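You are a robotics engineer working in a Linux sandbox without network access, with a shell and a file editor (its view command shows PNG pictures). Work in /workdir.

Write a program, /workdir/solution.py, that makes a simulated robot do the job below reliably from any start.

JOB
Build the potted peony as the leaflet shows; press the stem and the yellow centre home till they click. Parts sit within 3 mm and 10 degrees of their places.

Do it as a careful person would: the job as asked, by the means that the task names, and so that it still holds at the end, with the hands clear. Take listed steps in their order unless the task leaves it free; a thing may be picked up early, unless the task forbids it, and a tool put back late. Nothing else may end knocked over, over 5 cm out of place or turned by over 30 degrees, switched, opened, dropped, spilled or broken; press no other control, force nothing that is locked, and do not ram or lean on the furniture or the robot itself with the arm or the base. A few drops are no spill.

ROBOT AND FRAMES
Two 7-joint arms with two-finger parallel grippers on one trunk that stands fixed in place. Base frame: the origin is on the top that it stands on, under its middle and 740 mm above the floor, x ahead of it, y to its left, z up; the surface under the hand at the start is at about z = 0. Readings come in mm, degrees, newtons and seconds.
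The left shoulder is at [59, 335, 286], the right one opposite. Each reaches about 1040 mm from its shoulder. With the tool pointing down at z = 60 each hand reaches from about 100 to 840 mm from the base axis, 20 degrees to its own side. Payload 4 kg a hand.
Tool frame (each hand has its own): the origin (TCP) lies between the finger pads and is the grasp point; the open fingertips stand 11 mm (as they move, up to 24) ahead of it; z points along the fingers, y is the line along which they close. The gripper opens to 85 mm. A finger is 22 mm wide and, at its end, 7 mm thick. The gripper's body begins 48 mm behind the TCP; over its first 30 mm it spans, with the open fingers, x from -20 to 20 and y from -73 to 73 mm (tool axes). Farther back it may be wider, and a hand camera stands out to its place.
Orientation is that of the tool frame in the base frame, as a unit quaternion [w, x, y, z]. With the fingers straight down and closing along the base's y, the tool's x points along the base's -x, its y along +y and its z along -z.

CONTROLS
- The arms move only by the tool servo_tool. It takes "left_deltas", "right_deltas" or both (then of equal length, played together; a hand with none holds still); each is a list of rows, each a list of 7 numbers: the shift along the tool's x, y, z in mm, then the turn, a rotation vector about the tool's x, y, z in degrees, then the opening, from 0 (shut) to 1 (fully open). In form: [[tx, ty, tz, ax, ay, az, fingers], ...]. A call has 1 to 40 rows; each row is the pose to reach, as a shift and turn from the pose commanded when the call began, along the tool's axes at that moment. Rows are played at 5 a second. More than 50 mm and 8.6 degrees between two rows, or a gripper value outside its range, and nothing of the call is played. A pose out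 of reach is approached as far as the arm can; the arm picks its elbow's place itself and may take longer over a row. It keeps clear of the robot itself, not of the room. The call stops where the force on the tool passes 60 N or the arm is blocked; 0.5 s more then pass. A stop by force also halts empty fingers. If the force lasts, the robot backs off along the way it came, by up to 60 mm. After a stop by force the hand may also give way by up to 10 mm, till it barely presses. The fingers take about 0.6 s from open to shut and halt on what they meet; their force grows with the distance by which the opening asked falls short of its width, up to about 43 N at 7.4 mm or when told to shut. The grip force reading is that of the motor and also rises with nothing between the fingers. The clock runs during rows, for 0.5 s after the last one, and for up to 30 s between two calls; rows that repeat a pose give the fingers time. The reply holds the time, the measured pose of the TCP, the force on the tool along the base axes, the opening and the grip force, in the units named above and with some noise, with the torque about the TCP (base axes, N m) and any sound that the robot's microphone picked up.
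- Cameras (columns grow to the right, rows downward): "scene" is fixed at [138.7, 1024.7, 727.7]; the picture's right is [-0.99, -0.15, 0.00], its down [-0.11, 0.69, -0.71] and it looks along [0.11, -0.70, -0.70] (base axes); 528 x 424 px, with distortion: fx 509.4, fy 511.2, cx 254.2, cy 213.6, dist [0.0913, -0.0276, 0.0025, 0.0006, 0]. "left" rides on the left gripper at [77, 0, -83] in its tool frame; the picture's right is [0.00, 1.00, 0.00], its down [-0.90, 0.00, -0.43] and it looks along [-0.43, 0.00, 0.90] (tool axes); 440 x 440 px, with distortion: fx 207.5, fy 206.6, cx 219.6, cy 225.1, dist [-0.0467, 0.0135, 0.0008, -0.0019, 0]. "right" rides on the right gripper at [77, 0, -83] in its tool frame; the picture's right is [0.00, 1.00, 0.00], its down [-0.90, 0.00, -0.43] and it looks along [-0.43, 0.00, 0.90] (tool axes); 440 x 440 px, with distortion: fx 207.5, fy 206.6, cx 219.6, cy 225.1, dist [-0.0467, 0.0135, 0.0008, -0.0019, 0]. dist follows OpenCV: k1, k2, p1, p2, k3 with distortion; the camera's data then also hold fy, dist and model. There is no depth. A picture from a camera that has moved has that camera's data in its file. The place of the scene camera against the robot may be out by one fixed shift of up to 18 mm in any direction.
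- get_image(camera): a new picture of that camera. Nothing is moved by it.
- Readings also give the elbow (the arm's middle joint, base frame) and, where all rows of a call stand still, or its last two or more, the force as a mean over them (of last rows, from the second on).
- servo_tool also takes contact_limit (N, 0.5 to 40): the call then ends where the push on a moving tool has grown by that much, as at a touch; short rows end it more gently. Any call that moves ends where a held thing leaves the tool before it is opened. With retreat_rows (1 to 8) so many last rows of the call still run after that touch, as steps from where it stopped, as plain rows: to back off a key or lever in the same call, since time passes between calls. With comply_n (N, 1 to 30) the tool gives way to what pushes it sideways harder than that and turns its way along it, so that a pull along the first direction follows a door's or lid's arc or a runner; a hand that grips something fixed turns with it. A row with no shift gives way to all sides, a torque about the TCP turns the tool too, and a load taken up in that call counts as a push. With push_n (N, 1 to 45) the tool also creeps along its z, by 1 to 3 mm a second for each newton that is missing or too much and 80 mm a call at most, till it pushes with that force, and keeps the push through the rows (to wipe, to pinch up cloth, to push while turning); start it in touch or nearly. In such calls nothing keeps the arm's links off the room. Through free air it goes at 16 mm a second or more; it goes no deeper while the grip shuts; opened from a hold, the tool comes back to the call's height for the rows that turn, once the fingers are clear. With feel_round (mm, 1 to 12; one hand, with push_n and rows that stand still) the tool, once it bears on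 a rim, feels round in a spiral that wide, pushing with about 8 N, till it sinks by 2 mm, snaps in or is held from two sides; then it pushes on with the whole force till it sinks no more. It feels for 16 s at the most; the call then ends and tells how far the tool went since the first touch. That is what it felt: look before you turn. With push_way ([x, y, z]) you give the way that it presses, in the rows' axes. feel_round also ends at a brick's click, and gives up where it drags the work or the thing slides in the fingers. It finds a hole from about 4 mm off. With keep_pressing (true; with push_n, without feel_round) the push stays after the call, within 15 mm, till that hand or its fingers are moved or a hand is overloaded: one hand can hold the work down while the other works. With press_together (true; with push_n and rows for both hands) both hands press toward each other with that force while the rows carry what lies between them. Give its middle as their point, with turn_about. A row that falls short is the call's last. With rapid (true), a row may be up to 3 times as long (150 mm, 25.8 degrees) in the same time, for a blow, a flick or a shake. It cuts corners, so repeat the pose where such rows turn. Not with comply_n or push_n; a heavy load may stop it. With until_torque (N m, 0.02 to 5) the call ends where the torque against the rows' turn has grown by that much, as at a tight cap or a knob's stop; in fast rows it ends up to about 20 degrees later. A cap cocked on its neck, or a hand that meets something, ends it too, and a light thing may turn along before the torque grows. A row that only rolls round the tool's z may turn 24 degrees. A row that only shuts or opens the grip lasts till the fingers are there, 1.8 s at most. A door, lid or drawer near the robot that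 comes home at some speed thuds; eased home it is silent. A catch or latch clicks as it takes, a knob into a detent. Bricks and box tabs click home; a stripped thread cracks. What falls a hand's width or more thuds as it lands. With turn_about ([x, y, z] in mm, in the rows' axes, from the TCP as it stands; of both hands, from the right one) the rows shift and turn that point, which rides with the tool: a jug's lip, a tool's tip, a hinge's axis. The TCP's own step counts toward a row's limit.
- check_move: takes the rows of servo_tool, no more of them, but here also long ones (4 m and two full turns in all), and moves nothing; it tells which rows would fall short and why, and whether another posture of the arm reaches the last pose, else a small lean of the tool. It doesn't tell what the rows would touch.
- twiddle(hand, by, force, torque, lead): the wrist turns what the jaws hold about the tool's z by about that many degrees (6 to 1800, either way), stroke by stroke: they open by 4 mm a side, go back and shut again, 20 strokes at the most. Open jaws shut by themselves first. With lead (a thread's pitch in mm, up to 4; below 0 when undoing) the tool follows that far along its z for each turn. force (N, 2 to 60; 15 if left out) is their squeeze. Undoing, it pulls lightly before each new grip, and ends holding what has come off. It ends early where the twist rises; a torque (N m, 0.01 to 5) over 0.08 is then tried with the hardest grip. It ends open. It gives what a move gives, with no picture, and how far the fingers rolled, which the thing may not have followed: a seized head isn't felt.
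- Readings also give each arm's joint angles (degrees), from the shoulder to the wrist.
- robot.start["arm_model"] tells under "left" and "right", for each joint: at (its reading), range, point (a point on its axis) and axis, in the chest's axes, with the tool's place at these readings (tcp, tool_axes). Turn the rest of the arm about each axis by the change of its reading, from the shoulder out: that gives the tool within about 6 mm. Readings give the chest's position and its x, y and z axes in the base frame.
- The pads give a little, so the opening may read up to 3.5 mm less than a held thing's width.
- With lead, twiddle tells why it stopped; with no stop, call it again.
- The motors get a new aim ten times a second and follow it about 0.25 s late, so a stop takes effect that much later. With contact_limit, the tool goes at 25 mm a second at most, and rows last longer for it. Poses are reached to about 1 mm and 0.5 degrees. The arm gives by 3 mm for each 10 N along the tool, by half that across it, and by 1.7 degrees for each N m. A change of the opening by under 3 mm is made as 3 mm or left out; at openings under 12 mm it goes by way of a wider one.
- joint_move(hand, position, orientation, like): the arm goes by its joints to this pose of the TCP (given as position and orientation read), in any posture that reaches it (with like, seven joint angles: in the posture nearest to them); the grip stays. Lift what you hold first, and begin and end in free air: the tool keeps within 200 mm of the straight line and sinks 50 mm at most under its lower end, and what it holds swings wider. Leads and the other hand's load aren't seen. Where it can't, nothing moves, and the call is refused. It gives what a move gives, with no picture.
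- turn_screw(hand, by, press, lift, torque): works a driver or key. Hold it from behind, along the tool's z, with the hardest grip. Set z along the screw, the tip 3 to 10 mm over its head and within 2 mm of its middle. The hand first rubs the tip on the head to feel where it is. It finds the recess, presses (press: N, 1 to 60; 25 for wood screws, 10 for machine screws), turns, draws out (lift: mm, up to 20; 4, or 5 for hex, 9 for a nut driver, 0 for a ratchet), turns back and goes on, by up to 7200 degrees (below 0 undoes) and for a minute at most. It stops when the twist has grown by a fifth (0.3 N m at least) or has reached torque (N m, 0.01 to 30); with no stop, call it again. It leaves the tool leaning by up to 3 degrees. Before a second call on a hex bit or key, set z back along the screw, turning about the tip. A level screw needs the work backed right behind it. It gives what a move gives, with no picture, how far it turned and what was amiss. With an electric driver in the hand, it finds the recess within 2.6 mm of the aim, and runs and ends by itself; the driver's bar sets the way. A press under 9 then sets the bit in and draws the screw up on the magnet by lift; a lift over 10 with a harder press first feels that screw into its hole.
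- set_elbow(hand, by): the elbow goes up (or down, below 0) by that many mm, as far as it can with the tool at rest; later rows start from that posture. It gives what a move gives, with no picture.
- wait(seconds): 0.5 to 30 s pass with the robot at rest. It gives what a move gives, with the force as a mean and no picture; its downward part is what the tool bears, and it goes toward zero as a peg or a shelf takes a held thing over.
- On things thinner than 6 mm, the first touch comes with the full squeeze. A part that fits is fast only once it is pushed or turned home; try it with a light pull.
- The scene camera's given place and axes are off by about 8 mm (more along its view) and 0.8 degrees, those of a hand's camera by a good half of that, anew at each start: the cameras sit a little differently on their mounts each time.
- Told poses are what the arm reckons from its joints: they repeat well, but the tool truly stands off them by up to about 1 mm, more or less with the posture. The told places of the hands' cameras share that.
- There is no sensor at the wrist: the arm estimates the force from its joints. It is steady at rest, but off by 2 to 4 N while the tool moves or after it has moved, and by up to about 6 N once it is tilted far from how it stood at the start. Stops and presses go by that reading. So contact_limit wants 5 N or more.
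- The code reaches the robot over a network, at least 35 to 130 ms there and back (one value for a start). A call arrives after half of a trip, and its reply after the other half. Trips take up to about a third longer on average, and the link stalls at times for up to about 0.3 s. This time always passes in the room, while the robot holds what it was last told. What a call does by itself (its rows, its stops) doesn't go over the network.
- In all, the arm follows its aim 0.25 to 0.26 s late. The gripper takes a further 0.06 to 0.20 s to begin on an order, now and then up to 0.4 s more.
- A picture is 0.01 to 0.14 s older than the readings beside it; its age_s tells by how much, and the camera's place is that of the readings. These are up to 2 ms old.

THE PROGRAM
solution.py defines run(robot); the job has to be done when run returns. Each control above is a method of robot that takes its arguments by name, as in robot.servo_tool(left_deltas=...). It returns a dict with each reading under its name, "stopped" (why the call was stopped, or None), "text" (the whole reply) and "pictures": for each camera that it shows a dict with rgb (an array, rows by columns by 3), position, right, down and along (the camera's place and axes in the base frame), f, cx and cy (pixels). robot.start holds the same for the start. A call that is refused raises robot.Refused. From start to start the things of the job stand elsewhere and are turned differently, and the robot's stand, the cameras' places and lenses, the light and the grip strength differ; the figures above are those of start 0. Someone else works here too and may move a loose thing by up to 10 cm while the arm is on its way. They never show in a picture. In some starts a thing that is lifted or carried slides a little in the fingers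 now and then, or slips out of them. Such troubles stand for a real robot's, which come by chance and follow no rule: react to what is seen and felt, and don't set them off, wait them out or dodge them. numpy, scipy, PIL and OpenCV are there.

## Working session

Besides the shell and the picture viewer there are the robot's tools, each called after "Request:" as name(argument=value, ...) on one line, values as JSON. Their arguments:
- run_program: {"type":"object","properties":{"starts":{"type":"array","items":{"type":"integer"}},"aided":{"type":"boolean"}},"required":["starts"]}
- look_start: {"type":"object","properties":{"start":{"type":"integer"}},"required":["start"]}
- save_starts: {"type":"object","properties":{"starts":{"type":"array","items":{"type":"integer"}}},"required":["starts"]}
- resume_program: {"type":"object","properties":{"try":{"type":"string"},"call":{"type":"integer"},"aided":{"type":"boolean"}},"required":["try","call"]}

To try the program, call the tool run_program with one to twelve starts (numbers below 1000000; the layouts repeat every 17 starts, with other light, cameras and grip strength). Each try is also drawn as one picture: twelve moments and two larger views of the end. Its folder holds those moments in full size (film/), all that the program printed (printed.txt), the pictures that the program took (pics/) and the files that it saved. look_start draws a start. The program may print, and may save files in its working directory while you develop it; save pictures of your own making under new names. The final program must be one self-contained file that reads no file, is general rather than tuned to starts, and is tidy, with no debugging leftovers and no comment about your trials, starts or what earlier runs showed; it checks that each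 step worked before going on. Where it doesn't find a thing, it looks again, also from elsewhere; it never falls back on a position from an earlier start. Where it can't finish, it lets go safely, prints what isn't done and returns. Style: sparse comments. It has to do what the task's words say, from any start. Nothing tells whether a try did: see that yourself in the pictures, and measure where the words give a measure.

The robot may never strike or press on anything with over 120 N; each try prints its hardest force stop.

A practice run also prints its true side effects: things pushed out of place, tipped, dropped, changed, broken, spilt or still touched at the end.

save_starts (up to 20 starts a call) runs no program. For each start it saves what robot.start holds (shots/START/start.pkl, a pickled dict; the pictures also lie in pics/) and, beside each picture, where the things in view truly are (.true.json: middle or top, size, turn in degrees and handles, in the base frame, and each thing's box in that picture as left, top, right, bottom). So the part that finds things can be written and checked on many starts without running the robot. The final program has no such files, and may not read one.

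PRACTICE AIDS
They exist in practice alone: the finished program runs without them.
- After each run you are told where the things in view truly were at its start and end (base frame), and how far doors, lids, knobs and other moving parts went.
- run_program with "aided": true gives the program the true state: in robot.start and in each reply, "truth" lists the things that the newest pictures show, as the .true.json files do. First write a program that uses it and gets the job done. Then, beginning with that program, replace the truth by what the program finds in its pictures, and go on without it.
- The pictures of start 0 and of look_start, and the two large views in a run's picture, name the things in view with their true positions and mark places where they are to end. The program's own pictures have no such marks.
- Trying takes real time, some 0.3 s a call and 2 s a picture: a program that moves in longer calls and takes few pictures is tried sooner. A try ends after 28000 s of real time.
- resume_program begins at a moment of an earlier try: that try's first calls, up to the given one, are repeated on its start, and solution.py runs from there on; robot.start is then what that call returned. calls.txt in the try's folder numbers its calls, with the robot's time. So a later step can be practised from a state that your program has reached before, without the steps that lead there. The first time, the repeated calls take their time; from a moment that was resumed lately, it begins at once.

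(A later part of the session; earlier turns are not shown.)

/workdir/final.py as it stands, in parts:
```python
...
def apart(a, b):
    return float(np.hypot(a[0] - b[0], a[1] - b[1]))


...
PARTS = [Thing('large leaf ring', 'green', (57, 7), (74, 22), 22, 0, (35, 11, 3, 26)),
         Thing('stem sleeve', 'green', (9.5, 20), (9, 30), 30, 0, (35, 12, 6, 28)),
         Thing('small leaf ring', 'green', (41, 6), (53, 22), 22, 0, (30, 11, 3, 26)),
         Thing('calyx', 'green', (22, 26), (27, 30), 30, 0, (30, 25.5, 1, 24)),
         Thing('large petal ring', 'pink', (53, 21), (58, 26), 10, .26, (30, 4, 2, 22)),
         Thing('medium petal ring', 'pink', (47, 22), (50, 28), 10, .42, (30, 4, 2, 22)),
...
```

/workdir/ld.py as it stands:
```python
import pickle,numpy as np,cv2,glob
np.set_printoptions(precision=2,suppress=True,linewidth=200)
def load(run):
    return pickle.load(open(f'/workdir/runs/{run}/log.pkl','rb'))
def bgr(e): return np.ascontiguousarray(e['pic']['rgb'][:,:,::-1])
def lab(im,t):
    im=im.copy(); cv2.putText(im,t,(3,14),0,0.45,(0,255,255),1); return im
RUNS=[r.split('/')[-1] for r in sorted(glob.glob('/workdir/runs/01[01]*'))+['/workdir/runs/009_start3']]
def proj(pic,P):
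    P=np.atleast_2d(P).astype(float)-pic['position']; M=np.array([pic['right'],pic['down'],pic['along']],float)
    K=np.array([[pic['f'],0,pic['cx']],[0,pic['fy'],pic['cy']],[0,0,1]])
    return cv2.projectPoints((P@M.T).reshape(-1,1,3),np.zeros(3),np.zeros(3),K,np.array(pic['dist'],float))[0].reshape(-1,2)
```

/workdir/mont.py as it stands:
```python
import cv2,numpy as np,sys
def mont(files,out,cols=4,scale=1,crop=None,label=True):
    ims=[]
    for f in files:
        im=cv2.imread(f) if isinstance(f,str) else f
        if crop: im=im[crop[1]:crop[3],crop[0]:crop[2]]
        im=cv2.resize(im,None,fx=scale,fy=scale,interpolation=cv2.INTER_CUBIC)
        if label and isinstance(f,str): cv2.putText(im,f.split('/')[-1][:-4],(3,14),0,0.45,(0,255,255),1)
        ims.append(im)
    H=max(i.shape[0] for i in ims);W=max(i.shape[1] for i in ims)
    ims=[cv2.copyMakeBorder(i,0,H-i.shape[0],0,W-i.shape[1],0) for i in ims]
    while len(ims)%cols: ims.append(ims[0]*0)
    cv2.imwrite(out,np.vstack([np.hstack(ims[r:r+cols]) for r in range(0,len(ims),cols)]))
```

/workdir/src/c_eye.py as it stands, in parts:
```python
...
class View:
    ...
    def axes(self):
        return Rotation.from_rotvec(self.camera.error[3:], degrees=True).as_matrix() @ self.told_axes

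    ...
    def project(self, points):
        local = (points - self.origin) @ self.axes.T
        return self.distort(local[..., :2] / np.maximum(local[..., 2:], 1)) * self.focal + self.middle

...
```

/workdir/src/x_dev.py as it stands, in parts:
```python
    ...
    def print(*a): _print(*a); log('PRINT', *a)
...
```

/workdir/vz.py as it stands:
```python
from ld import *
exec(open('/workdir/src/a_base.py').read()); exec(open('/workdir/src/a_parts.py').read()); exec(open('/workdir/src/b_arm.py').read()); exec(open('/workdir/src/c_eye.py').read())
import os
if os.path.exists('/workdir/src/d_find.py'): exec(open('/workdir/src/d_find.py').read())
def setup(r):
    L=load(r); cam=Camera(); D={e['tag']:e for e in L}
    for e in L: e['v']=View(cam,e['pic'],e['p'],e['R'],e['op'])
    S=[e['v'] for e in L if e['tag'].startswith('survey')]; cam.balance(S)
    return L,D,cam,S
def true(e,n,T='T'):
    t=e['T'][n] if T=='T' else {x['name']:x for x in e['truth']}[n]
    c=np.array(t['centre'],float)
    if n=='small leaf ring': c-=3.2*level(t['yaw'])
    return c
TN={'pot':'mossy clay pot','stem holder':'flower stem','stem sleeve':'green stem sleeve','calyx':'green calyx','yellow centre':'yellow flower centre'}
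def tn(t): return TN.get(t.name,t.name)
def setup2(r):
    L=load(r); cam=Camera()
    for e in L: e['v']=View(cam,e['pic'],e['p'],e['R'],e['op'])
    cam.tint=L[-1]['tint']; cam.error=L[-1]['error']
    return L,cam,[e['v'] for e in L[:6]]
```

Request:
run_program(starts=[38,43], aided=true)

```text
start 38: the program ran to its end; ended at 545 s after 314 calls; force stops 0; side effects: none; picture: runs/015_start38/film.png
truly, at the start (base frame, mm): mossy clay pot middle [340.0, 199.0, 41.0], turned -91.0 degrees; large leaf ring middle [441.0, 616.0, 11.0], turned -173.0 degrees; green stem sleeve middle [193.0, 484.0, 15.0], turned -36.0 degrees; small leaf ring middle [183.0, 56.0, 11.0], turned 73.0 degrees; green calyx middle [294.0, 493.0, 15.0], turned 81.0 degrees; large petal ring middle [526.0, 66.0, 13.0], turned 77.0 degrees; medium petal ring middle [280.0, 372.0, 14.0], turned 51.0 degrees; small petal ring middle [280.0, 612.0, 14.0], turned -50.0 degrees; tiny petal ring middle [162.0, 602.0, 12.0], turned 25.0 degrees; flower stem middle [498.0, 398.0, 104.0], turned -83.0 degrees; yellow flower centre middle [399.0, 403.0, 13.0], turned 3.0 degrees; teal succulent middle [350.0, -97.0, 25.0], turned -16.0 degrees; red berry cluster middle [428.0, -97.0, 26.0], turned 58.0 degrees; drilled block middle [498.0, 398.0, 17.0], turned -83.0 degrees; teal succulent middle [272.0, -97.0, 25.0], turned -90.0 degrees; peony leaflet middle [644.0, 370.0, 133.0], turned -90.0 degrees
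truly, at the end (base frame, mm): mossy clay pot middle [340.0, 199.0, 41.0], turned -91.0 degrees; large leaf ring middle [400.0, 708.0, 11.0], turned -163.0 degrees; green stem sleeve middle [17.0, 524.0, 8.0], turned -119.0 degrees; small leaf ring middle [189.0, 32.0, 11.0], turned -29.0 degrees; green calyx middle [433.0, 331.0, 15.0], turned 144.0 degrees; large petal ring middle [593.0, -1.0, 13.0], turned -127.0 degrees; medium petal ring middle [312.0, 293.0, 14.0], turned -66.0 degrees; small petal ring middle [323.0, 610.0, 14.0], turned 141.0 degrees; tiny petal ring middle [276.0, 695.0, 12.0], turned -9.0 degrees; flower stem middle [498.0, 398.0, 104.0], turned -83.0 degrees; yellow flower centre middle [378.0, 590.0, 12.0], turned -44.0 degrees; teal succulent middle [272.0, -97.0, 25.0], turned -90.0 degrees; pine cone middle [272.0, -173.0, 30.0], turned -53.0 degrees; teal succulent middle [350.0, -97.0, 25.0], turned -16.0 degrees; cream rose middle [350.0, -173.0, 26.0], turned 21.0 degrees; drilled board middle [350.0, -135.0, 9.0], turned -90.0 degrees
The peony is built.

start 43: the program ran to its end; ended at 216 s after 142 calls; force stops 0; side effects: py petals is still touched; picture: runs/015_start43/film.png
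truly, at the start (base frame, mm): mossy clay pot middle [397.0, 246.0, 41.0], turned 46.0 degrees; large leaf ring middle [440.0, 536.0, 11.0], turned -169.0 degrees; green stem sleeve middle [391.0, -7.0, 15.0], turned -95.0 degrees; small leaf ring middle [230.0, -65.0, 11.0], turned 110.0 degrees; green calyx middle [229.0, 481.0, 15.0], turned -37.0 degrees; large petal ring middle [463.0, 81.0, 13.0], turned -84.0 degrees; medium petal ring middle [168.0, 90.0, 14.0], turned -127.0 degrees; small petal ring middle [114.0, 508.0, 14.0], turned -112.0 degrees; tiny petal ring middle [257.0, 315.0, 12.0], turned -74.0 degrees; flower stem middle [358.0, 397.0, 104.0], turned -99.0 degrees; yellow flower centre middle [257.0, 203.0, 13.0], turned 39.0 degrees; teal succulent middle [350.0, -197.0, 25.0], turned -16.0 degrees; red berry cluster middle [428.0, -197.0, 26.0], turned 58.0 degrees; drilled block middle [358.0, 397.0, 17.0], turned -99.0 degrees; teal succulent middle [272.0, -197.0, 25.0], turned -90.0 degrees; peony leaflet middle [644.0, 270.0, 133.0], turned -90.0 degrees
truly, at the end (base frame, mm): mossy clay pot middle [397.0, 246.0, 41.0], turned 46.0 degrees; large leaf ring middle [466.0, 491.0, 11.0], turned -164.0 degrees; green stem sleeve middle [371.0, -9.0, 8.0], turned 123.0 degrees; small leaf ring middle [308.0, -40.0, 11.0], turned 125.0 degrees; green calyx middle [152.0, 420.0, 15.0], turned -152.0 degrees; large petal ring middle [459.0, 83.0, 81.0], turned -52.0 degrees; medium petal ring middle [168.0, 90.0, 14.0], turned -127.0 degrees; small petal ring middle [16.0, 549.0, 14.0], turned -153.0 degrees; tiny petal ring middle [257.0, 315.0, 12.0], turned -74.0 degrees; flower stem middle [359.0, 397.0, 104.0], turned -88.0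 degrees; yellow flower centre middle [257.0, 203.0, 13.0], turned 39.0 degrees; peony leaflet middle [644.0, 270.0, 133.0], turned -90.0 degrees; teal succulent middle [350.0, -197.0, 25.0], turned -16.0 degrees; drilled board middle [350.0, -235.0, 9.0], turned -90.0 degrees; drilled block middle [359.0, 397.0, 17.0], turned -98.0 degrees; teal succulent middle [428.0, -273.0, 25.0], turned 95.0 degrees
large leaf ring the large leaf ring is not between the fingers
small leaf ring fell short
Not finished: row 1 steps farther than a row can; nothing moved
Not on the stem: large leaf ring, stem sleeve, small leaf ring, calyx, large petal ring, medium petal ring, small petal ring, tiny petal ring, yellow centre
```

```bash
cd /workdir && cat > w7.py <<'E'
from vz import *
from mont import mont
import sys
ims=[]
for r in sys.argv[1:]:
    L,cam,S=setup2(r)
    E=[e for e in L if e['tag']=='look_at/shots']
    for k in range(0,len(E),3):
        e=E[k]; col=[]
        names=[tn(p) for p in PARTS]
        tgt=e['v'].origin
        j=[i for i in range(len(L)) if L[i] is e][0]
        nm=min(L[j-1]['places'],key=lambda n:apart(L[j-1]['places'][n],L[j-1]['p']) if n not in('pot','stem holder') else 1e9); nm=TN.get(nm,nm)
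        t=E[k+2]['T'][nm]; print(r,nm,t['centre'],t['tilt'],t['yaw'])
        for e in E[k:k+3]:
            v=e['v']; c=np.array(t['centre']); px=v.project(c).astype(int); h=int((max(t['size'])*.62+6)*207/((c-v.origin)@v.axes[2]))
            im=cv2.copyMakeBorder(bgr(e),400,400,400,400,0)[px[1]+400-h:px[1]+400+h,px[0]+400-h:px[0]+400+h]
            col.append(cv2.resize(im,(165,165),interpolation=cv2.INTER_CUBIC) if im.size else np.zeros((165,165,3),np.uint8))
        ims.append(lab(np.vstack(col),nm[:11]+' %d'%t['tilt']))
mont(ims,'v/a.png',cols=9,label=False)
E
python3 w7.py 015_start38 015_start43; tail -12 runs/015_start43/log.txt | cut -c1-150
```

```text
015_start38 large leaf ring [397.0, 705.0, 11.0] 0 -165.0
015_start38 green stem sleeve [17.0, 524.0, 8.0] 90 -119.0
015_start38 small leaf ring [189.0, 32.0, 11.0] 0 -29.0
015_start38 green calyx [433.0, 331.0, 15.0] 180 144.0
015_start38 large petal ring [593.0, -1.0, 13.0] 0 -127.0
015_start38 medium petal ring [312.0, 293.0, 14.0] 0 -66.0
015_start38 small petal ring [323.0, 610.0, 14.0] 0 141.0
015_start38 tiny petal ring [276.0, 695.0, 12.0] 179 -9.0
015_start38 yellow flower centre [378.0, 590.0, 12.0] 84 -44.0
015_start43 green stem sleeve [371.0, -9.0, 8.0] 90 123.0
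015_start43 green calyx [152.0, 420.0, 15.0] 64 -152.0
142 PRINT small leaf ring fell short
145   heading rel -120 room 42 clear 40
159   feel False short 1.7 z 52.6 pick
162 picked calyx [228.5 481.6] w 18.1 foot [23.9  0.  47.3] pic 26
162   heading rel -232 room 0 clear 29
171   !! [202.5, 488.2, 204.7] 85.3  ['heard: thud']
194   heading rel -80 room 71 clear 27
208   feel False short 1.2 z 30.8 pick
211 picked large petal ring [463.6  82.6] w 17.2 foot [12.2  0.  28.4] pic 32
211   heading rel -136 room -5 clear -12
216 PRINT Not finished: row 1 steps farther than a row can; nothing moved
216 PRINT Not on the stem: large leaf ring, stem sleeve, small leaf ring, calyx, large petal ring, medium petal ring, small petal ring, tiny petal rin
```

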